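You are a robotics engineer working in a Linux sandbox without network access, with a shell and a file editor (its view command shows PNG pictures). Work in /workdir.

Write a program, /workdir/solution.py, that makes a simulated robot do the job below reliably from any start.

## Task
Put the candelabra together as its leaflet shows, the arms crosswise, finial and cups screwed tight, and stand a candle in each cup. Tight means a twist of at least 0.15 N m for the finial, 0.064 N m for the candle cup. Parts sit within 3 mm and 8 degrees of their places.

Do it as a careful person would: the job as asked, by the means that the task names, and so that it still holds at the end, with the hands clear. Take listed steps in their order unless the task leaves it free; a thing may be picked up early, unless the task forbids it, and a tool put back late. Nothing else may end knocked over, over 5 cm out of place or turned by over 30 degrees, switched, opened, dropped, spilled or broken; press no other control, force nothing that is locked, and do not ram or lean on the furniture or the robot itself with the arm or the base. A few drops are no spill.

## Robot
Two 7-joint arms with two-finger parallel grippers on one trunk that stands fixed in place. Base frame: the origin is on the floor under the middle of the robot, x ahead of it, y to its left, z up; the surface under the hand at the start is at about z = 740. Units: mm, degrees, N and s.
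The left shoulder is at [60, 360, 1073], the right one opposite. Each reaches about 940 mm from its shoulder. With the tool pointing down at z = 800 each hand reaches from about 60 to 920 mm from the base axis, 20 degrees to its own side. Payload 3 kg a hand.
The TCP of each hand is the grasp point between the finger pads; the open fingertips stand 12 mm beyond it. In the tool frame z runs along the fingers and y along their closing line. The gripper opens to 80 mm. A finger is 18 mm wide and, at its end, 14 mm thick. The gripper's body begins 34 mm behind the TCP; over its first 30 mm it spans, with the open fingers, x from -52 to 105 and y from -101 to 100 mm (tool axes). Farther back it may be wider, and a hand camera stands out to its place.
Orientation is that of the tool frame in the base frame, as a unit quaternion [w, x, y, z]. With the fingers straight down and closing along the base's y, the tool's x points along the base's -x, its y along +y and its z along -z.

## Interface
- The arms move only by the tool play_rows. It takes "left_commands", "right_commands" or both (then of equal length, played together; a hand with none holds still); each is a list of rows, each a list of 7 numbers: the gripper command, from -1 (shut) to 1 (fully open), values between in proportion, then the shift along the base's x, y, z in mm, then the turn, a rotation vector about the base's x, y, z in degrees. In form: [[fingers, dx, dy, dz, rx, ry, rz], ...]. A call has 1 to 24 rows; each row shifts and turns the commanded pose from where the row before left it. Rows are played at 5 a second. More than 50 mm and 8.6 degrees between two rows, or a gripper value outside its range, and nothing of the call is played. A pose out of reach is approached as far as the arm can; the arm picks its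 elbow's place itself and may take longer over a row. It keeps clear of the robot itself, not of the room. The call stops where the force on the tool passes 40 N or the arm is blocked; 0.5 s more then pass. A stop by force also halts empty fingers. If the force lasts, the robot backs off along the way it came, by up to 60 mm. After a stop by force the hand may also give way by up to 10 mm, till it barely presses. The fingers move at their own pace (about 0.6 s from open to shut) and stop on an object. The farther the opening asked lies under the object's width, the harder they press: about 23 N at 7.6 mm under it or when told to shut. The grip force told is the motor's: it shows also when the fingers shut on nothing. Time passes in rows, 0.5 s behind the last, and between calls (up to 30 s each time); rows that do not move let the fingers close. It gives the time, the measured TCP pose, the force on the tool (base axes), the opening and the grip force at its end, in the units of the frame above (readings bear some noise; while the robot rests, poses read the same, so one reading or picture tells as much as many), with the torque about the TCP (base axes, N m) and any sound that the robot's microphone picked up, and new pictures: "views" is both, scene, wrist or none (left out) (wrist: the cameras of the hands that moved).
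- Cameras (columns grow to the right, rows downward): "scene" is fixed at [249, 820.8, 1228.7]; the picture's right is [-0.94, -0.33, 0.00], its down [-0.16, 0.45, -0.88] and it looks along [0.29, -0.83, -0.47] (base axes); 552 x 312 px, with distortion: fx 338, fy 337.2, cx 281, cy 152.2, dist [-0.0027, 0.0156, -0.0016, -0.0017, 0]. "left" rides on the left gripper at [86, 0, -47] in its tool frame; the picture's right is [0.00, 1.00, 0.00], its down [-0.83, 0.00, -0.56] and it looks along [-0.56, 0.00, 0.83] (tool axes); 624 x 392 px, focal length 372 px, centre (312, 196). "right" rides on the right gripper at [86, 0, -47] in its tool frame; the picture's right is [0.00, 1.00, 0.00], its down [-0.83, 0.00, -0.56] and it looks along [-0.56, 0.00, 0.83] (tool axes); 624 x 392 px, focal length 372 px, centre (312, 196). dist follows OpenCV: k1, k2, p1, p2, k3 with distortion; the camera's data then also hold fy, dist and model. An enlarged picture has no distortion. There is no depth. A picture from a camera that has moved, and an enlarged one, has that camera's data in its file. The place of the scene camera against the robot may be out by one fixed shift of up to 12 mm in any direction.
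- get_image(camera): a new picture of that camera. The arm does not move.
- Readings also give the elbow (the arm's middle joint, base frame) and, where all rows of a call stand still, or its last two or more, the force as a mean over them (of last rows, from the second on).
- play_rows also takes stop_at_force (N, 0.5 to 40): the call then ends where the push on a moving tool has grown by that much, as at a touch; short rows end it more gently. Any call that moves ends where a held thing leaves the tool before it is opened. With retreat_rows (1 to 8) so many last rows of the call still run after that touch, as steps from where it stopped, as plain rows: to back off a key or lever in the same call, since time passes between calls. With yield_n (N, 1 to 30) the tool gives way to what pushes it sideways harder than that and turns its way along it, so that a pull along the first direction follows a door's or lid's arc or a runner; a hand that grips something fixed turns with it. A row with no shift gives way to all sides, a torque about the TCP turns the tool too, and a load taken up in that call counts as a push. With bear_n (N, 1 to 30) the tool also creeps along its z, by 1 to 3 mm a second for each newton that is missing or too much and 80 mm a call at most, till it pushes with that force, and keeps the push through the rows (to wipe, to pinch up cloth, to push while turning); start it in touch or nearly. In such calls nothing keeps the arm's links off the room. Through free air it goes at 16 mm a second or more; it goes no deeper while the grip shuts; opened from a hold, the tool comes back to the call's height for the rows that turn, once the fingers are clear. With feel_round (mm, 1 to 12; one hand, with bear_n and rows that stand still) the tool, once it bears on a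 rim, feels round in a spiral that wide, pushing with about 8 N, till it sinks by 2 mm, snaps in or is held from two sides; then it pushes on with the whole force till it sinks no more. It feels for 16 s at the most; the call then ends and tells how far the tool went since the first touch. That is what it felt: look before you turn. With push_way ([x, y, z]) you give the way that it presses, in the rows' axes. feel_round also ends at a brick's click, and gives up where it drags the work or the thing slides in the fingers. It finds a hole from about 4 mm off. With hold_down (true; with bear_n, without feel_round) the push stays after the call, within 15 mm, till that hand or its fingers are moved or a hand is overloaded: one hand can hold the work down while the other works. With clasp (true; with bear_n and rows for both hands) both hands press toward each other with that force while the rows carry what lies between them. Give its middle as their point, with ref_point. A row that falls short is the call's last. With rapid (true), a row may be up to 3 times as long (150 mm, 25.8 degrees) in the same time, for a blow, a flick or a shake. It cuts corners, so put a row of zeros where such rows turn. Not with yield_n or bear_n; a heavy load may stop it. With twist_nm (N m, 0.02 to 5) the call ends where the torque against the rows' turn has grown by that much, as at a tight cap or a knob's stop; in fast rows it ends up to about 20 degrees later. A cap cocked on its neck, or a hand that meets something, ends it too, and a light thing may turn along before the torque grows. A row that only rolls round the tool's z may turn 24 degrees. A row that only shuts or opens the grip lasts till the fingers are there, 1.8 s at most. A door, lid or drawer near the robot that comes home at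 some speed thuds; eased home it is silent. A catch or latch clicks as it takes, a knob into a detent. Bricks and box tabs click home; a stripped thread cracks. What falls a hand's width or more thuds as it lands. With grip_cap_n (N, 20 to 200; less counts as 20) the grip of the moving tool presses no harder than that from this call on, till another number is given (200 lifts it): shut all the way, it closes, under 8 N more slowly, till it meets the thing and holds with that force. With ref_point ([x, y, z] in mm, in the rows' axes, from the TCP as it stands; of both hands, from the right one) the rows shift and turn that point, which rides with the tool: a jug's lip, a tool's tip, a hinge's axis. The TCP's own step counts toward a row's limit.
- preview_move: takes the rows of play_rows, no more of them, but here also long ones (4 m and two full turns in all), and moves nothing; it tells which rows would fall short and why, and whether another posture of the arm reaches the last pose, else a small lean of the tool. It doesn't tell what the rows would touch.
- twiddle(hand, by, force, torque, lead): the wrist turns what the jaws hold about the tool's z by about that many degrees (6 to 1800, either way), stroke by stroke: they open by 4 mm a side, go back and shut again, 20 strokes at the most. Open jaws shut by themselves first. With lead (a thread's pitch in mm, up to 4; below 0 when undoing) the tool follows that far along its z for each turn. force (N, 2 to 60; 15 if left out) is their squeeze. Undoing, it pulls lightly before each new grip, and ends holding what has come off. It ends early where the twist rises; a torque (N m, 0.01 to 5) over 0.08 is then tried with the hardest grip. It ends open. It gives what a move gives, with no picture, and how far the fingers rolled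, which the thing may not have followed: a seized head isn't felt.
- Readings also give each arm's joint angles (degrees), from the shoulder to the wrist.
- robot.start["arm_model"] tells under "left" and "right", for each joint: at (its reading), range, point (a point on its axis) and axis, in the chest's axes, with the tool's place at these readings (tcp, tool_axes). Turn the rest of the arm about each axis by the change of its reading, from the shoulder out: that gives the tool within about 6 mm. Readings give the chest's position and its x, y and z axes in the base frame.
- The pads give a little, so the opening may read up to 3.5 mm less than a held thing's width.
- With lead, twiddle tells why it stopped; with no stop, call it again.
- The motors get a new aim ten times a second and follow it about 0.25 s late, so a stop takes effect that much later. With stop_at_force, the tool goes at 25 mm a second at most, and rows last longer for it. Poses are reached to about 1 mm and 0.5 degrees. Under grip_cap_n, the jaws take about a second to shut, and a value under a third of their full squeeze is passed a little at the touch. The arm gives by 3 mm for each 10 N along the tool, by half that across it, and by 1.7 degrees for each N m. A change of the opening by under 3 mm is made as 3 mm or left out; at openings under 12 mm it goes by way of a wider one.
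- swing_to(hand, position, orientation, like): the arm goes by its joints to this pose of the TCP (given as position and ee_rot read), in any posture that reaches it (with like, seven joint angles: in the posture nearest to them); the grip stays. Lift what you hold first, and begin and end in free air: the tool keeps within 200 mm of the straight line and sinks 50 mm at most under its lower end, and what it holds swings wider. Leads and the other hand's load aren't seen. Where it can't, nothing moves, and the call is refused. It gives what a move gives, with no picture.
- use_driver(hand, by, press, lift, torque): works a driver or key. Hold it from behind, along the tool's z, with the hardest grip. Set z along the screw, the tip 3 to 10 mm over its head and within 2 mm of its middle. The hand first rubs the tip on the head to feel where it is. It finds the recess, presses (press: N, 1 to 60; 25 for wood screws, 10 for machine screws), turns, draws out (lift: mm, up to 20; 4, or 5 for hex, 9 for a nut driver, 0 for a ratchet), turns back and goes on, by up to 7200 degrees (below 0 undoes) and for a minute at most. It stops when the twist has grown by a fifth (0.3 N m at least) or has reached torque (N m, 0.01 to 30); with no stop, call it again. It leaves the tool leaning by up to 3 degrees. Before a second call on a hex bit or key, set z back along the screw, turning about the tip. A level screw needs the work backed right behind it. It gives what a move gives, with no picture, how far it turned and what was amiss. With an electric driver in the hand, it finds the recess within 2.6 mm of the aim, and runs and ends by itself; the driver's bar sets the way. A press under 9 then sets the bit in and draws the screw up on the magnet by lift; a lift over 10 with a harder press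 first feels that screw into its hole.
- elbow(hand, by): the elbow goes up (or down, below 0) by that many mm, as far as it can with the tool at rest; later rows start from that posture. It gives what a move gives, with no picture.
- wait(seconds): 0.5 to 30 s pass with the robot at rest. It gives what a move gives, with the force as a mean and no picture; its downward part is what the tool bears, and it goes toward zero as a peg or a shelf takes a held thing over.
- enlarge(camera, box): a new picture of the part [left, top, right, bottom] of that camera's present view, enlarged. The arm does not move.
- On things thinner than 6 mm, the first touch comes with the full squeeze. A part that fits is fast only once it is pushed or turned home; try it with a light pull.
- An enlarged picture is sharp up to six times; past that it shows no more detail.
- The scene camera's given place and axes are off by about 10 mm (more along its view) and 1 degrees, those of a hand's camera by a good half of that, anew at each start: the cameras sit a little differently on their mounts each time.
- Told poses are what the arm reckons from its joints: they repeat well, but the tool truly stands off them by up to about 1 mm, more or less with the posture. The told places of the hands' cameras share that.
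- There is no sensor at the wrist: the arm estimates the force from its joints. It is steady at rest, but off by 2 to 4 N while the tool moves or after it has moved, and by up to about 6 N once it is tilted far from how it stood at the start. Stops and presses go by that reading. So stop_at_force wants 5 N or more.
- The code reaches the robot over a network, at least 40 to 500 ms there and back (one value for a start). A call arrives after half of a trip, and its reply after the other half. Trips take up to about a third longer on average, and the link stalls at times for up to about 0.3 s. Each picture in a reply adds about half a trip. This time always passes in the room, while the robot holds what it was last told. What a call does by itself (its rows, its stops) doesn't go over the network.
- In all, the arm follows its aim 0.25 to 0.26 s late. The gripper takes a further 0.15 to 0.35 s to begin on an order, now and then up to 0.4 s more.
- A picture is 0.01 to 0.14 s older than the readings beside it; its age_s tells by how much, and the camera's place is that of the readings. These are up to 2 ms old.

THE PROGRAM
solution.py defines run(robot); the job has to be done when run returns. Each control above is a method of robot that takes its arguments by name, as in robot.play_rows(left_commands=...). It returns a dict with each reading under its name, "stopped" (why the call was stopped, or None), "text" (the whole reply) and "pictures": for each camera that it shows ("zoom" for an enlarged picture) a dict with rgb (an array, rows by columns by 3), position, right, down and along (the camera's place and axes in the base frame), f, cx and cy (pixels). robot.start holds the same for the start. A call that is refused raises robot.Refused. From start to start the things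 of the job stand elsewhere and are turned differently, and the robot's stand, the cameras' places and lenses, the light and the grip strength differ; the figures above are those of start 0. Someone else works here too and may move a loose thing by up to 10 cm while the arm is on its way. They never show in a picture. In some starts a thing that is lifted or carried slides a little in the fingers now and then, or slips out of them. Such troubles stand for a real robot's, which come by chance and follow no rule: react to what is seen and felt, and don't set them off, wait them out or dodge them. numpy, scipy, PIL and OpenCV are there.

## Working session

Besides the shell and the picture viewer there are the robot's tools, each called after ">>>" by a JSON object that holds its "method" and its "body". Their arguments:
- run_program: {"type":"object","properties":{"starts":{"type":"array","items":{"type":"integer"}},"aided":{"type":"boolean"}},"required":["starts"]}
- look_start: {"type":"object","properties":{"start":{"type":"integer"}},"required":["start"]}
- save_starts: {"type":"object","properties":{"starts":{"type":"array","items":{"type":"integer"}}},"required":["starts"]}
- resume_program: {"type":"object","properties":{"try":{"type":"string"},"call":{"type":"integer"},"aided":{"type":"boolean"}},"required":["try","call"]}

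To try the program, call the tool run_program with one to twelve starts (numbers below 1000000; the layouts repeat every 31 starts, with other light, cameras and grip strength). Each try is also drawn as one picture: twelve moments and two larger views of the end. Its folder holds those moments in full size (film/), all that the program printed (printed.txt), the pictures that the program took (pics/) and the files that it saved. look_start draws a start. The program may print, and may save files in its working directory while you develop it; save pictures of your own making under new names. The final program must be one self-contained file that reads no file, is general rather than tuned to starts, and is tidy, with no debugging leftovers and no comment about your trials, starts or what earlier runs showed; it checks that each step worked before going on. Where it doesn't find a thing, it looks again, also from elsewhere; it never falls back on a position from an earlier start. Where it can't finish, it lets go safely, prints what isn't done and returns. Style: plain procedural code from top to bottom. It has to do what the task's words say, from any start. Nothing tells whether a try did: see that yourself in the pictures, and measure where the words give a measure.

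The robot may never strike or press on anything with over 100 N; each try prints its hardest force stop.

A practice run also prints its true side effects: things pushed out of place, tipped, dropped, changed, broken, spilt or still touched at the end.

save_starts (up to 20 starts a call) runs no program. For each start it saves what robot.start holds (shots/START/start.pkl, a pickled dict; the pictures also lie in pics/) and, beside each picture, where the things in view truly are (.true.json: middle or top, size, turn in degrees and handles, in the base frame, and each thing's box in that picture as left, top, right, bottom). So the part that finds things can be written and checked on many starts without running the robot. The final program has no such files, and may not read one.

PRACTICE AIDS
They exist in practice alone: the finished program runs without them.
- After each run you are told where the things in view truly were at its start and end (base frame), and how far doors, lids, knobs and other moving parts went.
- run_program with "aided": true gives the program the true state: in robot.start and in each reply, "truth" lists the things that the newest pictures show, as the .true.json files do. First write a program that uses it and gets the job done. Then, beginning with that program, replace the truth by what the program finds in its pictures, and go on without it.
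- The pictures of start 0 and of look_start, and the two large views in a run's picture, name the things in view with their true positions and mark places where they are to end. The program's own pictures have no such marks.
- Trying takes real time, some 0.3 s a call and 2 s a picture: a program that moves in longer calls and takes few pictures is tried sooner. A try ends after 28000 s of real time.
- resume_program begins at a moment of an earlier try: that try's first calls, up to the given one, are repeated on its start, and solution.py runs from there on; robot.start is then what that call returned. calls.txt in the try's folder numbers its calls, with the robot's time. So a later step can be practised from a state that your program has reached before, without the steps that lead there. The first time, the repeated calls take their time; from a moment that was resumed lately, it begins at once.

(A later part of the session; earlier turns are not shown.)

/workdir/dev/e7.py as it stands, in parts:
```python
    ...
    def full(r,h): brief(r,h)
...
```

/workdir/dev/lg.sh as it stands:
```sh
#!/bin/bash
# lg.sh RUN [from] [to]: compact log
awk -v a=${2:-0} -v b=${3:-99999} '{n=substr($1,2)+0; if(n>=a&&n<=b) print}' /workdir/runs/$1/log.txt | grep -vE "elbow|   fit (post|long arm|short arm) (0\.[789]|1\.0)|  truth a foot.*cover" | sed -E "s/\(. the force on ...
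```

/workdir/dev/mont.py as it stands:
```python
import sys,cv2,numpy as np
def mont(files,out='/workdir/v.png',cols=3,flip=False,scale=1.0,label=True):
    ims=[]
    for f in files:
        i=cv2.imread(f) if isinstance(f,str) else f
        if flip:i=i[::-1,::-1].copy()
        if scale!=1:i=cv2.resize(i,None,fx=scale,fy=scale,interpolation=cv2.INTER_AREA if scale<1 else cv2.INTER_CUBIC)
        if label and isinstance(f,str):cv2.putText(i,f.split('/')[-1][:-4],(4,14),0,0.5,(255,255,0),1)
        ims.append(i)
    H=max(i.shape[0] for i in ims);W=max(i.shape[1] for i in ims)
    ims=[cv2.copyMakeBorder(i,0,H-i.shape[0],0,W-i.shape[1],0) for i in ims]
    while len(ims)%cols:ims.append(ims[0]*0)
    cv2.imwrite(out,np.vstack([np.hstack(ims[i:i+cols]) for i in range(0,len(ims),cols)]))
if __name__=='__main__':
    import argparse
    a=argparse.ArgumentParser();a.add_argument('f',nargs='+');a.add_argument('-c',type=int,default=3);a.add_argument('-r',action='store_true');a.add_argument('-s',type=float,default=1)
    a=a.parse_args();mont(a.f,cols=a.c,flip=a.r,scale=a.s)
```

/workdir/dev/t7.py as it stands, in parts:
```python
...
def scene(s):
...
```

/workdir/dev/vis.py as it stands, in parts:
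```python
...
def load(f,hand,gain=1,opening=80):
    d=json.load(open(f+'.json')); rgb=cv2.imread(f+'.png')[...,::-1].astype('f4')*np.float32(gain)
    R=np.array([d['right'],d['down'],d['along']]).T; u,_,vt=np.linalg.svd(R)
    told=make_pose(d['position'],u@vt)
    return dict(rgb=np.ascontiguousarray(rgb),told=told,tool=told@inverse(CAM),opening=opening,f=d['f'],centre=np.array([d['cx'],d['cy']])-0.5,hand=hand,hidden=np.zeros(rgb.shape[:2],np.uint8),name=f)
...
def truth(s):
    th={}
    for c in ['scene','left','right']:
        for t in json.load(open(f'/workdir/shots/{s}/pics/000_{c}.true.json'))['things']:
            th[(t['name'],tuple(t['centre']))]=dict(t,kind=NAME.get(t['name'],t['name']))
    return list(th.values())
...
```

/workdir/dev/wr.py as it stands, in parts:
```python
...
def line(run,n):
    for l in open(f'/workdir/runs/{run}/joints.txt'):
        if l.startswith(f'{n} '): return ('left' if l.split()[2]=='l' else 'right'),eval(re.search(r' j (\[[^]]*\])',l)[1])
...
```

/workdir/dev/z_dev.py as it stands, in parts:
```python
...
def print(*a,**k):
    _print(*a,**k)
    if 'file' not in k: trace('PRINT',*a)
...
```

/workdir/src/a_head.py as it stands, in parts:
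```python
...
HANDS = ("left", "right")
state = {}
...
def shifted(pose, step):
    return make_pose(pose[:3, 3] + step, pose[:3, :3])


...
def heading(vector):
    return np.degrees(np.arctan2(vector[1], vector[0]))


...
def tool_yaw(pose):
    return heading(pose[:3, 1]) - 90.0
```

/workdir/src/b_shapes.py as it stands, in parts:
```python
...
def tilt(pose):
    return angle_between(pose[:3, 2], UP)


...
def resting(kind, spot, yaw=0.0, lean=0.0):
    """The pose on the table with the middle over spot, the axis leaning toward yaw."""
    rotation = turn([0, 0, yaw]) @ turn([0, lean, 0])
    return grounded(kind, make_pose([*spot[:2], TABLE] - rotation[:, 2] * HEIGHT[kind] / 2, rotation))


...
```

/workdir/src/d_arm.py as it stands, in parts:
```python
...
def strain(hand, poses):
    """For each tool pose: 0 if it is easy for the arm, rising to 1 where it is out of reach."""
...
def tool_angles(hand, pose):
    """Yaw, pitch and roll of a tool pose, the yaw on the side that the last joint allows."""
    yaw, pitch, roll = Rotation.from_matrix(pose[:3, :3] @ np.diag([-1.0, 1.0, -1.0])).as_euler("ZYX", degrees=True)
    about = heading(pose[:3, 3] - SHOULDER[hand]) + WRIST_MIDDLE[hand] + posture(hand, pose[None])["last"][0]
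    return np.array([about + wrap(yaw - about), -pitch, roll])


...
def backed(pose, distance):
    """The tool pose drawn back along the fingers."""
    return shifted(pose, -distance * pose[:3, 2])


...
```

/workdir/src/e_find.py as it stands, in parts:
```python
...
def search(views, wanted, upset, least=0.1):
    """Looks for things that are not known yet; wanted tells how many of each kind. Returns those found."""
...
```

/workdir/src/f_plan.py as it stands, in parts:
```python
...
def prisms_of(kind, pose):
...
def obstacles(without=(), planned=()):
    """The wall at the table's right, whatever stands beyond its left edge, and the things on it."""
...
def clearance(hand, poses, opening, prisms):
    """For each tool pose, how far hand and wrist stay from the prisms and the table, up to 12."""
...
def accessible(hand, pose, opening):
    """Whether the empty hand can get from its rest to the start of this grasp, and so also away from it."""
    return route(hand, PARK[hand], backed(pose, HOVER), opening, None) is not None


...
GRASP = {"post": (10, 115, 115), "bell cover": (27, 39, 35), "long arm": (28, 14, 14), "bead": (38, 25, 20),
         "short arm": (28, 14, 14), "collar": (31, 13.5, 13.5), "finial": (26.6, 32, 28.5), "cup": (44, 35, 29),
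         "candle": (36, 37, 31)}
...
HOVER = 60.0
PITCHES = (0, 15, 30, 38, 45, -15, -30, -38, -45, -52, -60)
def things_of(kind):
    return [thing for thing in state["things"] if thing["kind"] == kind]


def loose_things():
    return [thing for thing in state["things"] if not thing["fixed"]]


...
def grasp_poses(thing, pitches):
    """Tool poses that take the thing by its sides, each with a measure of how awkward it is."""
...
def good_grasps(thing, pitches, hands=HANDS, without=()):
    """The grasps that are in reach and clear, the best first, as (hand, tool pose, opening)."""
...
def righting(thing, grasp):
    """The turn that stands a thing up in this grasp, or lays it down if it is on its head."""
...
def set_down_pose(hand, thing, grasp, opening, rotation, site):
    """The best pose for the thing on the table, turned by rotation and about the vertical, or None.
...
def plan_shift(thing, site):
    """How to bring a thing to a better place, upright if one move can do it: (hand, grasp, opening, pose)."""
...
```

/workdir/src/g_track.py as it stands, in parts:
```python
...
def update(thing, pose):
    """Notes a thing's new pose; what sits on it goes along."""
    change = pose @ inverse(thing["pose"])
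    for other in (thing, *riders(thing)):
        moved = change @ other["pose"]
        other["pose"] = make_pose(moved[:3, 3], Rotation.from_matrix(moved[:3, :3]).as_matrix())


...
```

```bash
cd /workdir; W=170 dev/lg.sh 037_start117 800 990 | grep -v "snug\|twiddle\|reply" | head -70; echo; W=170 dev/lg.sh 037_start122 850 1030 | grep -v "snug\|twiddle\|reply" | head -70; cat dev/aimv.py; ls runs/037_start117/*.pkl runs/037_start122/*.pkl | xargs -n1 basename | tr '\n' ' '
```

```text
#801 t1666    fit candle 1.00 [-1.9, 0.2, 0.0] <709.5,-219.3,740.0 y0.0 t0.0>
#806 t1674 width candle right 35.20 23.30 [179.9, 0.1, -0.1]
#818 t1690    grip candle [0.67, 0.53, 0.43, 0.35, 0.36] [-0.0, -0.1, 0.3] free 0.88 [3.0, -1.0, -2.6] 5.02
#818 t1690    truth
#818 t1690    fit cup 0.99 [-0.1, 0.0, 0.0] <390.9,-61.6,810.0 y0.2 t0.0>
#826 t1702    grip candle [0.71, 0.73, 0.71, 0.52, 0.48] [-0.0, -0.0, 0.1] free 0.94 [-2.7, 0.7, 3.4] 4.02
#826 t1702 put on candle [0.0, 0.0] left 22.01 above seat 17.90 [1.7, 0.7, 0.1]
#829 t1706 put on candle [-1.3, 0.0] left 22.53 above seat 18.42 [1.4, 0.6, 0.6]
#834 t1712 put on candle [1.3, 0.0] left 22.43 above seat 18.32 [1.7, 2.5, 1.4]
#839 t1718 put on candle [-0.6, 1.1] left 22.93 above seat 18.82 [0.9, 1.5, 1.1]
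#844 t1723 put on candle [-0.6, -1.1] left 22.23 above seat 18.12 [0.7, 1.4, 1.7]
#849 t1729 put on candle [0.6, 1.1] left 22.93 above seat 18.82 [1.4, 1.2, 0.0]
#856 t1736    grip candle [0.94, 0.98, 0.8, 0.53, 0.51] [0.0, -0.0, -0.1] free 0.94 [0.0, -0.1, -0.1] 4.12
#856 t1736 put on candle [0.6, -1.1] left 23.18 above seat 19.12 [2.1, 1.7, -0.2]
#861 t1742 put on candle [-2.0, 1.1] left 22.28 above seat 18.22 [1.8, 1.9, 0.1]
#866 t1748 put on candle [-2.0, -1.1] left 22.28 above seat 18.22 [0.9, 2.0, -0.3]
#871 t1753 put on candle [2.0, 1.1] left 22.58 above seat 18.52 [1.1, 1.0, 0.8]
#876 t1759 put on candle [2.0, -1.1] left 23.48 above seat 19.42 [0.2, 0.9, 2.2]
#881 t1765 put on candle [-2.6, 0.0] left 21.18 above seat 17.12 [1.9, 2.0, 0.9]
#888 t1771    grip candle [1.0, 1.0, 0.72, 0.53, 0.56] [-0.0, -0.0, -0.3] free 1.00 [-0.2, -0.0, -0.0] 4.17
#888 t1771 put on candle [2.6, 0.0] left 22.19 above seat 18.42 [1.3, 1.7, 0.9]
#893 t1777 put on candle [0.0, 2.3] left 22.59 above seat 18.82 [-0.4, 1.0, 0.8]
#898 t1783 put on candle [0.0, -2.3] left 24.09 above seat 20.32 [0.8, 1.0, 1.9]
#902 t1788 put on candle [-1.3, 2.3] left 23.09 above seat 19.32 [0.4, 1.5, 2.1]
#907 t1793 put on candle [-1.3, -2.3] left 22.89 above seat 19.12 [1.0, 1.2, 2.3]
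#912 t1799 put on candle [1.3, 2.3] left 22.49 above seat 18.72 [0.9, 1.2, 0.8]
#919 t1806    grip candle [1.0, 1.0, 0.85, 0.56, 0.58] [-0.0, -0.0, -0.1] free 1.00 [-0.2, 0.0, 0.3] 3.47
#919 t1806 put on candle [1.3, -2.3] left 23.05 above seat 19.42 [1.8, 0.7, 0.8]
#921 t1809 PRINT setback: the candle does not go on
#928 t1818    found {}
#931 t1822    grip candle [0.67, 0.67, 0.37, 0.38, 0.36] [0.0, 0.0, -0.1] free 0.67 [-0.1, 0.1, -0.6] 2.39
#934 t1829 set down candle 1.00
#939 t1835    fit candle 0.95 [-0.6, -0.2, 0.0] <380.1,79.9,740.0 y-109.8 t0.0>
#942 t1842 width candle right 35.20 23.00 [80.0, -0.3, -0.2]
#951 t1853    grip candle [0.88, 0.88, 0.58, 0.44, 0.44] [0.1, -0.1, 0.5] free 0.94 [0.6, -0.3, -0.3] 0.37
#951 t1853    truth
#951 t1853    fit cup 0.99 [-0.0, 0.0, 0.0] <390.7,-61.5,810.0 y0.2 t0.0>
#958 t1867 put on candle [0.0, 0.0] left 1.90 above seat 0.90 [1.4, 1.4, 0.3]
#963 t1872 seated candle 0.00
#967 t1878    fit candle 0.99 [0.9, 0.5, 0.0] <785.6,-321.2,740.0 y0.0 t0.0>
#972 t1886 width candle right 35.20 23.60 [-0.1, -0.1, -0.1]
#982 t1899    grip candle [0.94, 0.94, 0.57, 0.56, 0.54] [0.0, -0.1, 0.2] free 0.96 [0.3, -0.2, 0.1] 1.06
#982 t1899    truth
#982 t1899    fit cup 1.00 [-0.2, 0.0, 0.0] <490.6,2.3,860.0 y89.6 t0.0>
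#990 t1910    grip candle [1.0, 0.85, 0.82, 0.58, 0.55] [-0.1, -0.1, 0.2] free 1.00 [-0.4, -0.0, 0.5] 0.92
#990 t1910 put on candle [0.0, 0.0] left 23.27 above seat 22.10 [2.0, 1.2, 1.1]

#850 t1751 width candle right 34.80 28.80 [0.0, 0.1, -0.1]
#862 t1767    grip candle [0.62, 0.29, 0.23, 0.23, 0.11] [0.0, -0.1, 1.0] free 0.94 [2.5, -0.6, -1.6] 1.98
#862 t1767    truth
#862 t1767    fit cup 0.97 [0.2, 0.7, 0.0] <492.9,1.7,860.0 y87.9 t0.0>
#870 t1778    grip candle [0.86, 0.86, 0.6, 0.43, 0.45] [-0.0, 0.1, -0.1] free 1.00 [-2.6, 0.7, 2.8] 2.17
#870 t1778 put on candle [0.0, 0.0] left 20.42 above seat 19.50 [-0.5, -0.5, 1.8]
#875 t1785 put on candle [-1.3, 0.0] left 21.12 above seat 20.20 [0.5, -0.3, 0.7]
#880 t1791 put on candle [1.3, 0.0] left 22.42 above seat 21.50 [-2.4, 0.0, 0.8]
#885 t1797 put on candle [-0.6, 1.1] left 20.72 above seat 19.80 [-1.2, -1.3, 1.9]
#890 t1803 put on candle [-0.6, -1.1] left 21.62 above seat 20.70 [-0.2, -0.5, 1.6]
#895 t1809 put on candle [0.6, 1.1] left 20.92 above seat 20.00 [-1.8, 0.4, 1.7]
#902 t1816    grip candle [0.76, 0.76, 0.6, 0.38, 0.51] [-0.0, -0.0, 0.1] free 1.00 [-2.9, 0.5, 3.1] 2.82
#902 t1816 put on candle [0.6, -1.1] left 24.98 above seat 21.00 [-1.4, -1.0, -0.3]
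#907 t1823 put on candle [-2.0, 1.1] left 23.28 above seat 19.30 [-0.8, -1.0, 2.4]
#911 t1828 put on candle [-2.0, -1.1] left 23.78 above seat 19.80 [0.4, -1.0, 2.1]
#916 t1834 put on candle [2.0, 1.1] left 23.28 above seat 19.30 [-1.8, -1.6, 1.0]
#921 t1840 put on candle [2.0, -1.1] left 24.58 above seat 20.60 [-0.5, -0.2, 1.3]
#926 t1846 put on candle [-2.6, 0.0] left 21.08 above seat 17.10 [-0.8, -0.5, 0.9]
#933 t1853    grip candle [1.0, 0.67, 0.73, 0.55, 0.55] [0.0, -0.0, -0.3] free 1.00 [0.1, -0.1, -0.0] 2.05
#933 t1853 put on candle [2.6, 0.0] left 23.82 above seat 20.10 [-2.7, -1.4, 0.6]
#938 t1859 put on candle [0.0, 2.3] left 23.02 above seat 19.30 [-1.4, 0.5, 2.0]
#943 t1865 put on candle [0.0, -2.3] left 24.42 above seat 20.70 [-0.3, 0.5, 2.4]
#946 t1869 put on candle [-1.3, 2.3] left 23.42 above seat 19.70 [-0.4, -0.9, 1.9]
#951 t1875 put on candle [-1.3, -2.3] left 23.92 above seat 20.20 [-1.9, -1.2, 1.1]
#956 t1881 put on candle [1.3, 2.3] left 24.22 above seat 20.50 [-0.7, -0.4, 1.8]
#963 t1888    grip candle [0.98, 0.76, 0.76, 0.39, 0.51] [-0.0, -0.0, -0.1] free 1.00 [-0.3, 0.0, 0.2] 2.49
#963 t1888 put on candle [1.3, -2.3] left 24.19 above seat 20.60 [-0.5, -0.1, 0.6]
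#965 t1891 PRINT setback: the candle does not go on
#972 t1901    found {}
#975 t1905    grip candle [0.89, 0.89, 0.38, 0.35, 0.24] [0.0, -0.0, 0.3] free 0.92 [0.5, -0.2, -0.6] 1.32
#978 t1912 set down candle 1.20
#983 t1918    fit candle 0.78 [0.1, 0.4, 0.0] <440.7,100.7,740.0 y70.3 t0.0>
#988 t1926 width candle right 34.80 28.90 [70.0, 0.2, -0.1]
#997 t1939    grip candle [0.79, 0.5, 0.52, 0.47, 0.4] [-0.0, 0.2, 0.5] free 0.96 [-0.8, 0.3, 2.2] 3.40
#997 t1939    truth
#997 t1939    fit cup 1.00 [-0.0, 0.1, 0.0] <493.0,1.4,860.0 y87.9 t0.0>
#1004 t1953 put on candle [0.0, 0.0] left 1.20 above seat 0.20 [-1.1, -1.9, 2.6]
#1009 t1958 seated candle 0.00
#1013 t1964    fit candle 0.79 [0.7, -1.3, 0.0] <805.2,-339.0,740.0 y0.0 t0.0>
#1018 t1973 width candle right 35.00 29.50 [-50.3, -0.0, 0.1]
#1029 t1988    grip candle [0.82, 0.39, 0.59, 0.49, 0.44] [0.0, 0.1, 0.1] free 0.94 [0.8, 0.5, -1.3] 1.80
#1029 t1988    truth
#1029 t1988    fit cup 0.91 [-0.0, -0.1, 0.0] <488.4,-126.7,860.0 y88.0 t0.0>
# python3 aimv.py RUN n1 n2 ... : overlays of kept views
from vis import *
import pickle
def get(run,name):
    st,views=pickle.load(open(f'/workdir/runs/{run}/{name}.pkl','rb'))
    state.clear();state.update(st)
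    return [dict(v,rgb=v['rgb'].astype('f4')) for v in views]
def show(views,extra=(),k=1):
    ims=[]
    for v in views:
        items=[(t['kind'],v['tool']@t['grip'] if state['held'].get(v['hand']) is t else t['pose']) for t in state['things'] if t['kind']!='leaflet']
        ims.append(overlay(v,items+list(extra),k))
    return ims
def grid(ims,c):
    while len(ims)%c: ims.append(ims[0]*0)
    return np.vstack([np.hstack(ims[i:i+c]) for i in range(0,len(ims),c)])
if __name__=='__main__':
    ims=[]
    for n in sys.argv[2:]: ims+=show(get(sys.argv[1],n if '_' in n else 'aim_'+n))
    cv2.imwrite('/workdir/v.png',grid(ims,2))
aim_1024.pkl aim_209.pkl aim_245.pkl aim_300.pkl aim_346.pkl aim_375.pkl aim_482.pkl aim_548.pkl aim_606.pkl aim_672.pkl aim_727.pkl aim_786.pkl aim_818.pkl aim_951.pkl aim_982.pkl cp_1036.pkl cp_194.pkl cp_221.pkl cp_257.pkl cp_323.pkl cp_358.pkl cp_386.pkl cp_487.pkl cp_529.pkl cp_555.pkl cp_585.pkl cp_613.pkl cp_644.pkl cp_679.pkl cp_709.pkl cp_734.pkl cp_766.pkl seat_1000.pkl seat_1036.pkl seat_221.pkl seat_257.pkl seat_323.pkl seat_358.pkl seat_386.pkl seat_529.pkl seat_585.pkl seat_644.pkl seat_709.pkl seat_766.pkl seat_798.pkl seat_963.pkl aim_1029.pkl aim_240.pkl aim_274.pkl aim_322.pkl aim_355.pkl aim_389.pkl aim_416.pkl aim_495.pkl aim_569.pkl aim_625.pkl aim_689.pkl aim_739.pkl aim_790.pkl aim_827.pkl aim_862.pkl aim_997.pkl cp_1040.pkl cp_156.pkl cp_218.pkl cp_252.pkl cp_306.pkl cp_367.pkl cp_399.pkl cp_427.pkl cp_509.pkl cp_551.pkl cp_575.pkl cp_604.pkl cp_632.pkl cp_661.pkl cp_694.pkl cp_723.pkl cp_746.pkl cp_774.pkl seat_1009.pkl seat_1040.pkl seat_252.pkl seat_306.pkl seat_367.pkl seat_399.pkl seat_427.pkl seat_551.pkl seat_604.pkl seat_661.pkl seat_723.pkl seat_774.pkl seat_806.pkl seat_839.pkl 
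```

```bash
cd /workdir; cat > dev/g2.py <<'E'
import re,glob,sys
for f in sorted(glob.glob('/workdir/runs/03[67]_*/log.txt')):
    L=open(f).read().split('\n')
    for i,l in enumerate(L):
        m=re.search(r'grip (.+?) \[(.*?)\] \[(.*?)\] free (\S+) \[(.*?)\] (\S+)',l)
        if m:
            s=max(map(float,m[2].split(',')));b=float(m[4])
            if b>s+0.15 or s<0.5:
                nxt=[x for x in L[i+1:i+60]]
                n=0
                for x in nxt:
                    if 'put on' in x:n+=1
                    if 'seated' in x or 'set down' in x or 'setback' in x or 'screw' in x:break
                print(f.split('/')[-2][4:],l[:150],'probes',n,x.split()[2:4])
E
python3 dev/g2.py
```

```text
start100 #118 t207    grip post [0.52, 0.52, 0.52, 0.14, 0.07] [0.3, 0.0, -1.3] free 0.70 [3.0, 0.3, -2.1] 2.31 probes 0 ['set', 'down']
start100 #832 t1848    grip candle [0.63, 0.63, 0.19, 0.22, 0.14] [0.0, -0.1, 0.3] free 0.80 [-2.9, -1.8, 2.3] 4.03 probes 2 ['seated', 'candle']
start101 #96 t196    grip candle [0.83, 0.83, 0.31, 0.22, 0.29] [-0.0, 0.5, 0.1] free 1.00 [0.7, 0.7, -1.1] 1.55 probes 0 ['set', 'down']
start101 #113 t230    grip post [0.49, 0.49, 0.1, 0.12, 0.05] [0.1, 0.1, -0.8] free 0.69 [2.4, 1.1, -2.1] 1.90 probes 0 ['set', 'down']
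start102 #325 t497    grip finial [0.62, 0.0, 0.0, 0.0, 0.0] [0.0, -0.0, 1.1] free 1.00 [-0.6, -1.8, 1.5] 90.45 probes 0 ['set', 'down']
start102 #636 t1290    grip cup [0.0, 0.0, 0.0, 0.0, 0.0] [0.0, 0.0, 0.0] free 0.00 [0.0, 0.0, 0.0] 0.06 probes 5 ['CHECKPOINT', 'screw']
start102 #856 t1803    grip candle [0.49, 0.48, 0.27, 0.23, 0.15] [0.0, -0.1, 0.5] free 0.49 [1.0, 0.1, -0.6] 0.71 probes 1 ['seated', 'candle']
start105 #94 t147    grip post [0.4, 0.42, 0.23, 0.15, 0.09] [0.1, -0.1, -0.2] free 0.75 [2.4, -0.4, -1.4] 1.81 probes 0 ['set', 'down']
start108 #734 t1602    grip candle [0.49, 0.49, 0.34, 0.27, 0.2] [0.0, -0.1, -0.1] free 0.54 [0.1, -0.3, 0.1] 0.63 probes 2 ['seated', 'candle']
start110 #397 t631    grip finial [0.7, 0.7, 0.09, 0.1, 0.2] [-0.0, 0.1, -1.0] free 1.00 [-1.5, 0.0, -0.1] 5.20 probes 3 ['CHECKPOINT', 'screw']
start111 #83 t160    grip post [0.38, 0.13, 0.11, 0.09, 0.0] [0.0, -0.0, 1.3] free 1.00 [3.5, -0.7, -1.4] 0.82 probes 0 ['set', 'down']
start111 #227 t418    grip bead [0.77, 0.23, 0.17, 0.17, 0.12] [-0.0, -0.1, 0.0] free 0.93 [-0.7, 0.5, 0.7] 2.08 probes 1 ['seated', 'bead']
start111 #732 t1826    grip candle [0.4, 0.43, 0.16, 0.25, 0.09] [0.0, -0.1, 0.9] free 0.59 [3.1, -1.2, -2.2] 3.38 probes 1 ['seated', 'candle']
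start112 #96 t156    grip post [0.07, 0.14, 0.15, 0.16, 0.13] [-0.1, -0.0, -11.3] free 0.81 [1.0, 0.5, -33.5] 0.36 probes 0 ['set', 'down']
start112 #762 t1680    grip candle [0.68, 0.35, 0.35, 0.41, 0.3] [0.0, 0.0, 0.8] free 0.91 [2.3, -0.3, -2.2] 0.17 probes 8 ['seated', 'candle']
start112 #769 t1691    grip candle [0.81, 0.83, 0.64, 0.43, 0.42] [-0.1, 0.1, -0.1] free 1.00 [-1.5, 0.3, 2.1] 1.20 probes 8 ['seated', 'candle']
start113 #95 t163    grip post [0.53, 0.53, 0.15, 0.15, 0.03] [0.1, 0.2, -1.5] free 0.72 [2.0, 1.2, -2.4] 1.69 probes 0 ['set', 'down']
start113 #172 t289    grip bell cover [0.55, 0.61, 0.0, 0.0, 0.0] [0.0, 0.1, -0.7] free 0.98 [-0.3, 0.2, -0.7] 3.54 probes 0 ['set', 'down']
start113 #764 t1774    grip candle [0.49, 0.49, 0.3, 0.35, 0.35] [-0.0, 0.0, -0.1] free 0.55 [-0.3, -0.0, 0.4] 0.65 probes 1 ['seated', 'candle']
start114 #97 t156    grip post [0.5, 0.5, 0.5, 0.13, 0.08] [0.3, -0.0, -0.9] free 0.71 [2.0, 0.9, -2.3] 0.78 probes 0 ['set', 'down']
start116 #77 t131    grip post [0.36, 0.36, 0.16, 0.06, 0.05] [0.0, -0.1, -0.7] free 0.72 [3.1, -0.2, -2.1] 1.87 probes 0 ['set', 'down']
start116 #297 t492    grip finial [0.54, 0.0, 0.0, 0.0, 0.0] [0.0, -0.0, 0.9] free 0.77 [-0.4, 2.5, 1.3] 90.49 probes 0 ['set', 'down']
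start116 #592 t1362    grip cup [0.76, 0.76, 0.76, 0.76, 0.0] [0.0, -0.0, -0.7] free 1.00 [2.6, -0.4, -4.6] 2.97 probes 0 ['set', 'down']
start116 #724 t1668    grip candle [0.65, 0.65, 0.48, 0.33, 0.38] [0.0, 0.0, -0.4] free 0.81 [2.6, -0.4, -2.7] 2.46 probes 1 ['seated', 'candle']
start117 #147 t222    grip post [0.57, 0.58, 0.58, 0.13, 0.06] [0.3, -0.4, -1.6] free 0.75 [2.0, -0.5, -2.2] 1.47 probes 0 ['set', 'down']
start117 #448 t667    grip finial [0.73, 0.71, 0.71, 0.0, 0.0] [-0.0, -0.0, 0.6] free 0.93 [-0.3, 0.0, -0.2] 0.25 probes 0 ['set', 'down']
start117 #818 t1690    grip candle [0.67, 0.53, 0.43, 0.35, 0.36] [-0.0, -0.1, 0.3] free 0.88 [3.0, -1.0, -2.6] 5.02 probes 19 ['PRINT', 'setback:']
start117 #826 t1702    grip candle [0.71, 0.73, 0.71, 0.52, 0.48] [-0.0, -0.0, 0.1] free 0.94 [-2.7, 0.7, 3.4] 4.02 probes 19 ['PRINT', 'setback:']
start118 #100 t172    grip post [0.6, 0.6, 0.15, 0.13, 0.08] [0.2, 0.2, -1.0] free 0.76 [1.7, 0.9, -1.6] 1.63 probes 0 ['set', 'down']
start119 #94 t144    grip candle [0.7, 0.26, 0.28, 0.37, 0.23] [0.0, 0.1, 1.4] free 0.96 [4.1, 0.7, -2.5] 3.64 probes 0 ['set', 'down']
start120 #114 t186    grip post [0.53, 0.53, 0.08, 0.06, 0.06] [0.2, 0.0, -1.0] free 0.69 [2.8, -0.1, -1.5] 2.31 probes 0 ['set', 'down']
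start122 #100 t154    grip post [0.5, 0.5, 0.16, 0.15, 0.06] [0.1, 0.3, -1.2] free 0.72 [2.7, 0.7, -1.8] 2.53 probes 0 ['set', 'down']
start122 #862 t1767    grip candle [0.62, 0.29, 0.23, 0.23, 0.11] [0.0, -0.1, 1.0] free 0.94 [2.5, -0.6, -1.6] 1.98 probes 19 ['PRINT', 'setback:']
start122 #902 t1816    grip candle [0.76, 0.76, 0.6, 0.38, 0.51] [-0.0, -0.0, 0.1] free 1.00 [-2.9, 0.5, 3.1] 2.82 probes 13 ['PRINT', 'setback:']
start122 #997 t1939    grip candle [0.79, 0.5, 0.52, 0.47, 0.4] [-0.0, 0.2, 0.5] free 0.96 [-0.8, 0.3, 2.2] 3.40 probes 1 ['seated', 'candle']
start123 #106 t172    grip post [0.44, 0.44, 0.21, 0.1, 0.1] [0.1, -0.1, -1.8] free 0.79 [2.4, -0.7, -3.1] 1.23 probes 0 ['set', 'down']
start123 #166 t268    grip post [0.52, 0.53, 0.53, 0.08, 0.09] [0.4, -0.0, -2.5] free 0.79 [1.7, -0.1, -2.9] 0.94 probes 0 ['set', 'down']
start123 #466 t740    grip finial [0.79, 0.71, 0.0, 0.0, 0.0] [-0.1, -0.0, 8.0] free 1.00 [-0.2, -0.4, 8.4] 0.06 probes 0 ['set', 'down']
start123 #489 t776    grip finial [0.81, 0.81, 0.56, 0.0, 0.0] [0.0, -0.0, -1.1] free 1.00 [0.4, -0.1, -2.2] 3.67 probes 1 ['CHECKPOINT', 'screw']
```

```bash
cd /workdir/dev; cat vis.py; python3 aimv.py 037_start117 818 && python3 - <<'E'
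import cv2
a=cv2.imread('/workdir/v.png');print(a.shape)
E
cp ../v.png ../v1.png; python3 aimv.py 037_start122 862 322; python3 -c "
import cv2,numpy as np
cv2.imwrite('/workdir/v.png',np.vstack([cv2.imread('/workdir/v1.png'),cv2.imread('/workdir/v.png')]))"
```

```text
import sys,json,glob,os,time
sys.path.insert(0,'/workdir')
for n in sorted(glob.glob('/workdir/src/[a-y]_*.py')): exec(compile(open(n).read(),n,'exec'))
from mont import mont
CAM=make_pose([86,0,-47],np.array([[0,1,0],[-0.8261,0,-0.5635],[-0.5635,0,0.8261]]).T)
def reset():
    state.clear(); state.update(mount={h:CAM.copy() for h in HANDS},things=[],held={},doubt=9.0,failed=[],awkward=[],mirages=[])
def load(f,hand,gain=1,opening=80):
    d=json.load(open(f+'.json')); rgb=cv2.imread(f+'.png')[...,::-1].astype('f4')*np.float32(gain)
    R=np.array([d['right'],d['down'],d['along']]).T; u,_,vt=np.linalg.svd(R)
    told=make_pose(d['position'],u@vt)
    return dict(rgb=np.ascontiguousarray(rgb),told=told,tool=told@inverse(CAM),opening=opening,f=d['f'],centre=np.array([d['cx'],d['cy']])-0.5,hand=hand,hidden=np.zeros(rgb.shape[:2],np.uint8),name=f)
def run_views(folder):
    g={h:100/np.median(load(f'{folder}/pics/000_{h}',h)['rgb'][:280].reshape(-1,3),0) for h in HANDS}
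    fs=sorted(glob.glob(f'{folder}/pics/*_left.png')+glob.glob(f'{folder}/pics/*_right.png'))
    return [load(f[:-4],h,g[h]) for f in fs for h in [f[:-4].split('_')[-1]]]
def overlay(view,items,k=1):
    im=cv2.resize(view['rgb'][...,::-1].clip(0,255).astype('u1'),None,fx=k,fy=k,interpolation=cv2.INTER_CUBIC)
    for kind,pose in items:
        cam=inverse(pose)@camera_pose(view)
        p,n=outline(view,cam,SHAPE[kind],max(600,150*len(SHAPE[kind])))
        for u,v in (project(view,cam,p)+0.5)*k-0.5:
            if 0<=u<im.shape[1]-1 and 0<=v<im.shape[0]-1: im[int(round(v)),int(round(u))]=(255,0,255)
    return im
NAME={'candelabra foot':'foot','black bead':'bead','candle cup':'cup','votive candle':'candle','candelabra leaflet':'leaflet'}
def truth(s):
    th={}
    for c in ['scene','left','right']:
        for t in json.load(open(f'/workdir/shots/{s}/pics/000_{c}.true.json'))['things']:
            th[(t['name'],tuple(t['centre']))]=dict(t,kind=NAME.get(t['name'],t['name']))
    return list(th.values())
reset()
(392, 1248, 3)
```

View /workdir/v.png

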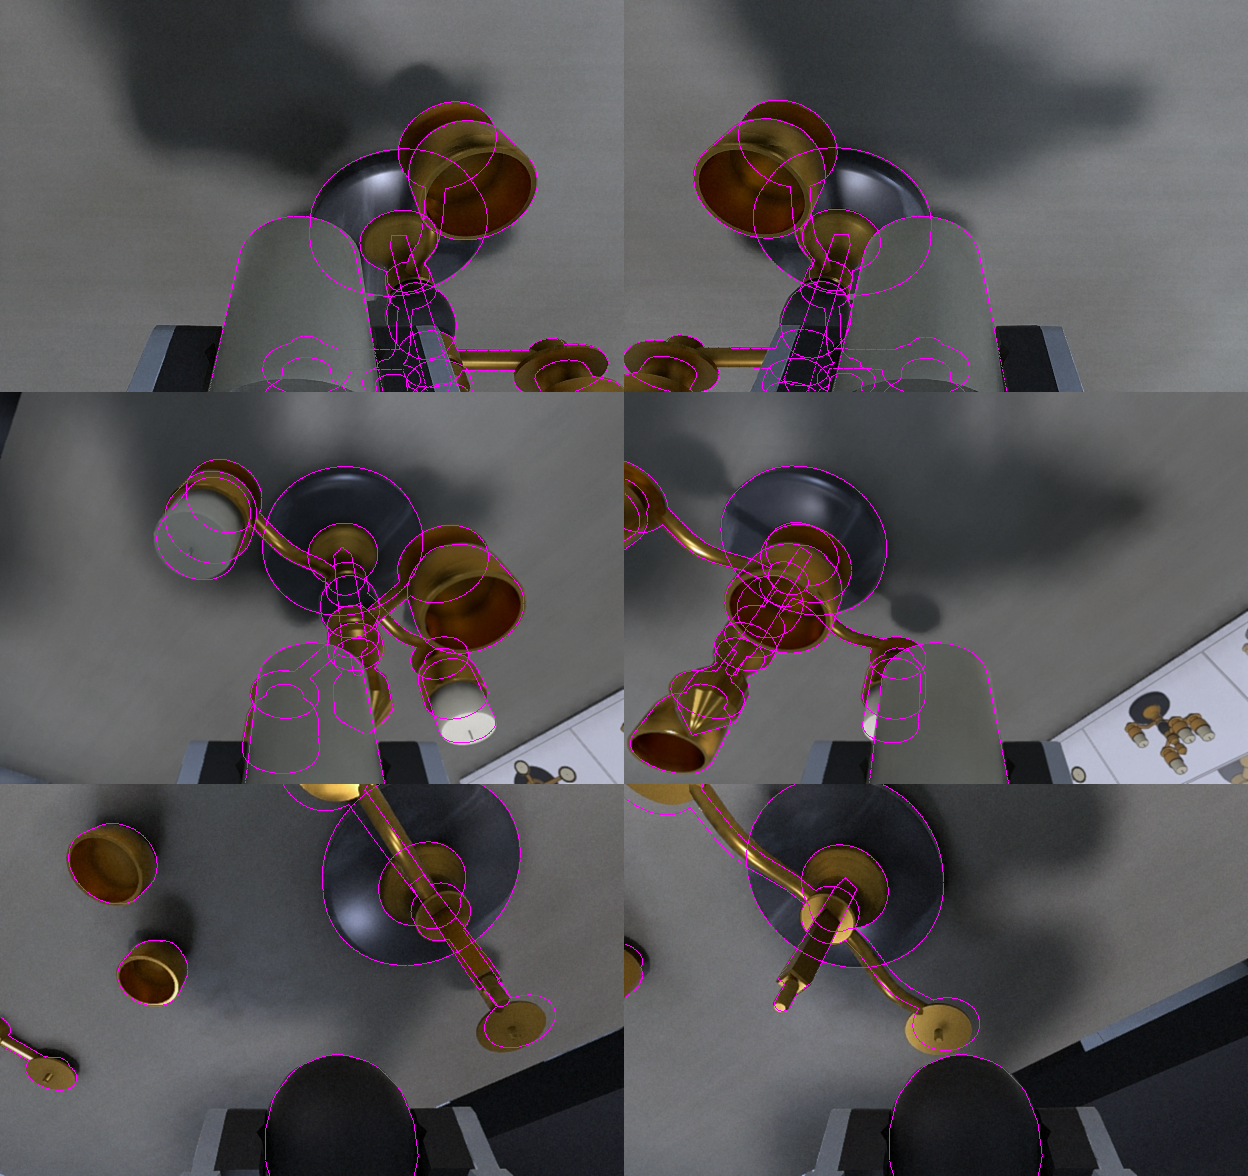

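```bash
cd /workdir/dev; cat > t15.py <<'E'
from vis import *
import pickle
state.update(pickle.load(open('/workdir/runs/037_start115/cp_281.pkl','rb')))
print(state['table'])
for t in state['things']: print(t['kind'],t['pose'][:3,3].round(),round(heading(t['pose'][:3,0])),round(tilt(t['pose'])))
b=things_of('bead')[0]
for hand in HANDS:
  for pitch in PITCHES:
    P=np.array([p for p,c in grasp_poses(b,(pitch,))])
    e=np.maximum(strain(hand,P),strain(hand,np.array([backed(p,HOVER) for p in P])))
    out=[]
    for p,x in zip(P,e):
        if x<1.3: out.append('%d:%.2f/%.0f'%(tool_yaw(p),x,clearance(hand,[p,backed(p,25),backed(p,60)],50,obstacles()).min()))
    print(hand,pitch,out)
G=good_grasps(b,PITCHES);print(len(G))
for h,g,o in G: print(h,tool_angles(h,g).round(),o,accessible(h,g,o))
E
python3 t15.py; python3 t7.py 22
```

```text
{'right': np.float64(-600.0), 'left': np.float64(540.0), 'front': np.float64(252.0)}
leaflet [861. -41. 740.] 0 0
finial [666. 219. 753.] -126 90
cup [758. -72. 740.] 140 0
long arm [489. -30. 796.] 2 0
short arm [584. 200. 740.] 90 0
candle [ 644. -120.  740.] 0 0
cup [ 428. -222.  740.] 75 0
foot [489. -30. 740.] 2 0
cup [ 797. -165.  740.] -139 0
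cup [ 681. -200.  740.] 128 0
candle [ 694. -303.  740.] 0 0
candle [ 617. -374.  740.] 0 0
bead [919. 233. 740.] 0 0
candle [ 452. -390.  740.] 0 0
collar [821. 384. 740.] 51 0
post [489. -30. 740.] 2 0
bell cover [489. -30. 760.] 2 0
left 0 []
left 15 []
left 30 ['0:0.93/-18', '10:0.98/-27', '20:1.08/-27', '30:1.22/-27', '-50:1.28/6', '-40:1.12/6', '-30:1.01/3', '-19:0.94/-6', '-10:0.91/-10']
left 38 ['0:0.75/-15', '10:1.29/-23', '20:0.90/-27', '30:1.05/-27', '40:1.26/-27', '-50:1.10/4', '-40:0.94/4', '-30:1.15/4', '-19:0.80/-2', '-10:0.73/-10']
left 45 ['0:1.19/-10', '30:0.99/-27', '40:1.17/-27', '-59:1.26/-10', '-50:1.01/-10', '-19:0.76/-10', '-10:0.66/-10']
left -15 []
left -30 ['-230:1.28/6', '-200:0.94/-6', '-190:0.91/-10', '-180:0.93/-18', '-170:0.98/-27', '-160:1.08/-27', '-150:1.22/-27']
left -38 ['-230:1.10/6', '-220:1.17/6', '-190:0.73/-10', '-180:0.75/-15', '-170:1.29/-23', '-160:0.90/-27', '-150:1.05/-27', '-140:1.26/-27']
left -45 ['-240:1.26/6', '-230:1.01/6', '-190:0.66/-9', '-180:1.19/-10', '-150:0.99/-27', '-140:1.17/-27']
left -52 ['-240:1.21/6', '-190:0.90/-10', '-140:1.11/-27']
left -60 []
right 0 []
right 15 []
right 30 []
right 38 []
right 45 []
right -15 []
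right -30 []
right -38 []
right -45 []
right -52 []
right -60 []
2
left [-40.  38.  -0.] 62 True
left [-40.  38.  -0.] 50 True
22 [490. -30.] 0 cup(-0>-0) post(-0>-0) | bead(30>30) tight short arm 7 fini(-0>-0)l[635. 203.]-6 fini(30>-60) w310 w115 w120 w125 w125 11
```

```bash
cd /workdir/dev; cat >> t15.py <<'E'
site=things_of('post')[0]['pose']
h,g,o=G[0]
print('rot',(righting(b,g)@g[:3,2])[2])
_route=route
def route(*a):
    r=_route(*a);print('route',a[1][:3,3].round(),tool_angles(a[0],a[1]).round(),a[2][:3,3].round(),tool_angles(a[0],a[2]).round(),r is not None);return r
t0=time.process_time()
import io,contextlib
buf=io.StringIO()
with contextlib.redirect_stdout(buf): p=set_down_pose(h,b,g,o,righting(b,g),site)
L=buf.getvalue().split('\n');print(len(L));print('\n'.join(L[:20]));print(p,time.process_time()-t0)
print(plan_shift(b,site))
E
python3 t15.py | tail -32; cat ../runs/037_start115/pics/000_scene.json | head -5; ls ../runs/037_start115/pics | wc -l
```

```text
post [489. -30. 740.] 2 0
bell cover [489. -30. 760.] 2 0
left 0 []
left 15 []
left 30 ['0:0.93/-18', '10:0.98/-27', '20:1.08/-27', '30:1.22/-27', '-50:1.28/6', '-40:1.12/6', '-30:1.01/3', '-19:0.94/-6', '-10:0.91/-10']
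left 38 ['0:0.75/-15', '10:1.29/-23', '20:0.90/-27', '30:1.05/-27', '40:1.26/-27', '-50:1.10/4', '-40:0.94/4', '-30:1.15/4', '-19:0.80/-2', '-10:0.73/-10']
left 45 ['0:1.19/-10', '30:0.99/-27', '40:1.17/-27', '-59:1.26/-10', '-50:1.01/-10', '-19:0.76/-10', '-10:0.66/-10']
left -15 []
left -30 ['-230:1.28/6', '-200:0.94/-6', '-190:0.91/-10', '-180:0.93/-18', '-170:0.98/-27', '-160:1.08/-27', '-150:1.22/-27']
left -38 ['-230:1.10/6', '-220:1.17/6', '-190:0.73/-10', '-180:0.75/-15', '-170:1.29/-23', '-160:0.90/-27', '-150:1.05/-27', '-140:1.26/-27']
left -45 ['-240:1.26/6', '-230:1.01/6', '-190:0.66/-9', '-180:1.19/-10', '-150:0.99/-27', '-140:1.17/-27']
left -52 ['-240:1.21/6', '-190:0.90/-10', '-140:1.11/-27']
left -60 []
right 0 []
right 15 []
right 30 []
right 38 []
right 45 []
right -15 []
right -30 []
right -38 []
right -45 []
right -52 []
right -60 []
2
left [-40.  38.  -0.] 62 True
left [-40.  38.  -0.] 50 True
rot -0.7880107536067219
1

None 2.1837853700000003
None
{"position": [24.6, 750.9, 1211.4], "right": [-0.7721, -0.6354, 0.0], "down": [-0.2077, 0.2524, -0.9451], "along": [0.6005, -0.7297, -0.3268], "f": 428.7, "cx": 281.0, "cy": 152.2, "fy": 427.7, "dist": [-0.0027, 0.0156, -0.0016, -0.0017, 0], "model": "radial", "age_s": 0.038}234
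```

```bash
cd /workdir/dev; cat > t15.py <<'E'
from vis import *
import pickle
state.update(pickle.load(open('/workdir/runs/037_start115/cp_281.pkl','rb')))
b=things_of('bead')[0]
for kind in ('bead','collar','bell cover','cup','candle','finial'):
  t=dict(kind=kind,pose=resting(kind,(650,350),0))
  out=[]
  for pitch in PITCHES:
    p=grasp_poses(t,(pitch,))[0][0]
    out.append('%d:%.1f/%.1f'%(pitch,clearance('left',[p],GRASP[kind][0]+24,np.array(prisms_of(kind,t['pose'])))[0],clearance('left',[p],GRASP[kind][0]+24,np.array(prisms_of(kind,shifted(t['pose'],[0,-200,0]))))[0]))
  print(kind,out)
G=good_grasps(b,PITCHES)
site=things_of('post')[0]['pose']
h,g,o=G[0]
_c=clearance;_s=strain
def clearance(*a):
    r=_c(*a);print('clear',r.round(1));return r
def strain(h,p):
    r=_s(h,p)
    if len(p)==4: print('strain',r.round(2))
    return r
import io,contextlib
buf=io.StringIO()
with contextlib.redirect_stdout(buf): p=set_down_pose(h,b,g,o,righting(b,g),site)
L=buf.getvalue().split('\n');print(len(L));print('\n'.join(L[:10]))
E
python3 t15.py
```

```text
bead ['0:12.0/12.0', '15:12.0/12.0', '30:11.4/12.0', '38:4.3/4.3', '45:-9.6/-9.6', '-15:12.0/12.0', '-30:11.4/12.0', '-38:10.4/12.0', '-45:9.4/12.0', '-52:9.3/12.0', '-60:4.7/4.7']
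collar ['0:12.0/12.0', '15:12.0/12.0', '30:12.0/12.0', '38:0.8/0.8', '45:-13.2/-13.2', '-15:12.0/12.0', '-30:12.0/12.0', '-38:12.0/12.0', '-45:12.0/12.0', '-52:10.4/10.4', '-60:-0.0/-0.0']
bell cover ['0:10.2/12.0', '15:5.2/12.0', '30:4.8/12.0', '38:4.8/12.0', '45:5.0/5.4', '-15:5.2/12.0', '-30:4.8/12.0', '-38:4.8/12.0', '-45:5.0/12.0', '-52:5.4/12.0', '-60:5.9/12.0']
cup ['0:12.0/12.0', '15:12.0/12.0', '30:12.0/12.0', '38:12.0/12.0', '45:-0.6/-0.6', '-15:12.0/12.0', '-30:12.0/12.0', '-38:12.0/12.0', '-45:12.0/12.0', '-52:11.5/12.0', '-60:10.3/12.0']
candle ['0:12.0/12.0', '15:12.0/12.0', '30:12.0/12.0', '38:12.0/12.0', '45:1.4/1.4', '-15:12.0/12.0', '-30:12.0/12.0', '-38:12.0/12.0', '-45:12.0/12.0', '-52:12.0/12.0', '-60:12.0/12.0']
finial ['0:12.0/12.0', '15:11.4/12.0', '30:9.3/12.0', '38:9.4/12.0', '45:-1.1/-1.1', '-15:11.4/12.0', '-30:9.3/12.0', '-38:9.4/12.0', '-45:10.4/12.0', '-52:11.4/12.0', '-60:11.8/12.0']
1
```

```bash
cd /workdir/dev; python3 - <<'E'
from t7 import *
for s in range(31):
    scene(s)
    L=things_of('leaflet')[0]['pose']
    far=[(t['kind'],t['pose'][:2,3].round().astype(int).tolist()) for t in loose_things() if not good_grasps(t,(0,))]
    out=[]
    for t in loose_things():
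        if not good_grasps(t,(0,)):
            G=good_grasps(t,PITCHES)
            out.append('%s%s n%d'%(t['kind'],t['pose'][:2,3].round().astype(int).tolist(),len(G)))
    print(s,L[:2,3].round(),round(heading(L[:3,0])),out,flush=True)
E
grep -h "leaflet" ../runs/03[67]*/log.txt | head -3; python3 - <<'E'
import pickle,glob,numpy as np
for d in sorted(glob.glob('/workdir/runs/03[67]_*')):
    f=sorted(glob.glob(d+'/cp_*.pkl'))[0];st=pickle.load(open(f,'rb'))
    L=[t for t in st['things'] if t['kind']=='leaflet']
    print(int(d.split('start')[1])%31,[(t['pose'][:2,3].round().tolist(),round(np.degrees(np.arctan2(t['pose'][1,0],t['pose'][0,0])))) for t in L],{k:int(v) for k,v in st['table'].items()})
E
```

```text
0 [856. -35.] -2 ['long arm[793, 25] n0', 'collar[911, 216] n2']
1 [819.  63.] -2 ['long arm[770, 230] n0']
2 [857. -58.] 0 []
3 [854. -48.] -2 []
4 [891. -27.] 2 []
5 [ 856. -106.] 3 []
6 [ 905. -144.] 0 []
7 [855. -34.] -2 ['long arm[908, 260] n2']
8 [809. -36.] -1 ['bead[348, 226] n178']
9 [843. -61.] 3 ['cup[378, -233] n215', 'cup[746, -537] n31']
10 [860. -40.] 0 ['cup[862, -353] n53']
11 [805. -83.] 0 ['candle[858, -328] n14', 'candle[373, -419] n138']
12 [807. -82.] -2 ['short arm[758, -49] n0', 'candle[445, -579] n21']
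13 [970. -38.] 3 ['bead[822, 117] n50', 'short arm[873, 280] n16', 'cup[881, -129] n21']
14 [900. -40.] 0 []
15 [900. -40.] 0 []
16 [860. -40.] 0 ['candle[889, -384] n57', 'cup[737, -533] n29']
17 [810. -90.] 0 ['cup[402, -349] n156']
18 [900. -40.] 0 ['candle[912, -395] n39']
19 [869.   5.] 1 ['bead[808, -53] n8', 'cup[809, 70] n34']
20 [863. -19.] -2 ['bell cover[903, 252] n48', 'bead[808, 81] n53', 'candle[805, -526] n39']
21 [801. -46.] 3 ['bead[809, 211] n43', 'candle[874, -298] n18', 'candle[577, -593] n15', 'cup[470, -593] n2']
22 [900. -40.] 0 ['bead[919, 233] n20']
23 [856. -29.] 0 ['cup[908, -417] n37']
24 [912. -72.] 1 ['bead[831, -35] n61']
25 [847. -10.] 0 ['long arm[878, 366] n1', 'candle[888, -301] n21']
26 [908. -29.] 0 ['candle[956, -322] n2', 'cup[840, 27] n17']
27 [863. -36.] 5 ['cup[881, -399] n79']
28 [860. -40.] 0 ['cup[910, -344] n11']
29 [840. -19.] 3 []
30 [833. -47.] -2 ['collar[916, 235] n1']
7 [([849.0, -26.0], -2)] {'right': -600, 'left': 540, 'front': 252}
8 [([810.0, -35.0], -1)] {'right': -652, 'left': 488, 'front': 200}
9 [([845.0, -56.0], 2)] {'right': -600, 'left': 540, 'front': 252}
10 [([861.0, -41.0], 0)] {'right': -600, 'left': 540, 'front': 252}
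11 [([805.0, -73.0], -2)] {'right': -652, 'left': 492, 'front': 200}
12 [([810.0, -91.0], 0)] {'right': -652, 'left': 492, 'front': 200}
13 [([963.0, -40.0], 0)] {'right': -600, 'left': 540, 'front': 352}
14 [([837.0, -42.0], 0)] {'right': -600, 'left': 540, 'front': 252}
15 [([810.0, -91.0], 0)] {'right': -656, 'left': 480, 'front': 200}
16 [([861.0, -40.0], 0)] {'right': -600, 'left': 540, 'front': 256}
17 [([811.0, -90.0], 0)] {'right': -652, 'left': 488, 'front': 200}
18 [([937.0, -17.0], 1)] {'right': -600, 'left': 540, 'front': 352}
19 [([860.0, 1.0], 1)] {'right': -600, 'left': 540, 'front': 252}
20 [([862.0, -28.0], 0)] {'right': -600, 'left': 540, 'front': 252}
21 [([801.0, -51.0], 3)] {'right': -648, 'left': 492, 'front': 200}
22 [([861.0, -41.0], 0)] {'right': -600, 'left': 540, 'front': 252}
23 [([861.0, -29.0], 0)] {'right': -600, 'left': 540, 'front': 252}
24 [([914.0, -73.0], 1)] {'right': -652, 'left': 488, 'front': 304}
25 [([834.0, -19.0], 1)] {'right': -600, 'left': 540, 'front': 252}
26 [([904.0, -30.0], 0)] {'right': -600, 'left': 540, 'front': 304}
27 [([861.0, -40.0], 0)] {'right': -600, 'left': 540, 'front': 252}
28 [([862.0, -40.0], 0)] {'right': -600, 'left': 540, 'front': 252}
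29 [([849.0, -22.0], 2)] {'right': -600, 'left': 540, 'front': 252}
30 [([834.0, -45.0], -2)] {'right': -600, 'left': 540, 'front': 252}
```

```bash
cd /workdir/dev; python3 - <<'E'
import pickle,glob,numpy as np
R=pickle.load(open('rooms.pkl','rb'));print(type(R),R[22])
R2={}
for d in sorted(glob.glob('/workdir/runs/0[23]*_start*')):
    F=sorted(glob.glob(d+'/cp_*.pkl'))
    if not F: continue
    st=pickle.load(open(F[0],'rb'))
    L=[t for t in st['things'] if t['kind']=='leaflet']
    if L: R2[int(d.split('start')[1])%31]=({k:float(v) for k,v in st['table'].items()},L[0]['pose'])
print(sorted(R2));pickle.dump(R2,open('rooms2.pkl','wb'))
E
python3 - <<'E'
import sys;sys.path.insert(0,'/workdir/dev')
from vis import *
import pickle
R2=pickle.load(open('/workdir/dev/rooms2.pkl','rb'))
im=np.full((800,1400,3),255,np.uint8)
def px(x,y): return int(700-y),int(1050-x)
col={'cup':(0,140,255),'candle':(160,160,160),'bead':(0,0,0),'collar':(255,0,0),'bell cover':(0,160,0),'finial':(255,0,255),'long arm':(0,0,255),'short arm':(0,200,200),'foot':(120,60,0)}
for s in range(31):
    for u in truth(s):
        if u['kind'] in col:
            cv2.circle(im,px(*u['centre'][:2]),6,col[u['kind']],-1)
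            r=min(np.hypot(u['centre'][0]-60,u['centre'][1]-360),np.hypot(u['centre'][0]-60,u['centre'][1]+360))
            if r>830: print(s,u['kind'],u['centre'],round(r))
for sy in (360,-360):
    for r in (800,900): cv2.circle(im,px(60,sy),r,(200,200,255),1)
for x in range(300,1001,100): cv2.line(im,px(x,-700),px(x,700),(230,230,230));cv2.putText(im,str(x),px(x,690),0,0.4,(0,0,0))
for y in range(-600,601,100): cv2.line(im,px(250,y),px(1050,y),(230,230,230));cv2.putText(im,str(y),px(260,y),0,0.4,(0,0,0))
cv2.imwrite('/workdir/v.png',im)
E
```

```text
<class 'dict'> ({'right': np.float64(-604.0), 'left': np.float64(548.0), 'front': np.float64(396.0)}, [], [])
[0, 1, 2, 3, 4, 5, 6, 7, 8, 9, 10, 11, 12, 13, 14, 15, 16, 17, 18, 19, 20, 21, 22, 23, 24, 25, 26, 27, 28, 29, 30]
0 collar [911.0, 216.0, 746.0] 863
7 long arm [908.0, 260.0, 752.0] 854
13 cup [881.0, -129.0, 759.0] 853
18 candle [912.0, -395.0, 763.0] 853
20 bell cover [903.0, 252.0, 758.0] 850
22 bead [919.0, 233.0, 758.0] 868
23 cup [908.0, -417.0, 759.0] 850
24 bead [831.0, -35.0, 758.0] 837
25 candle [888.0, -301.0, 763.0] 830
26 candle [956.0, -322.0, 763.0] 897
26 cup [840.0, 27.0, 759.0] 848
28 cup [910.0, -344.0, 759.0] 850
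30 collar [916.0, 235.0, 746.0] 865
```

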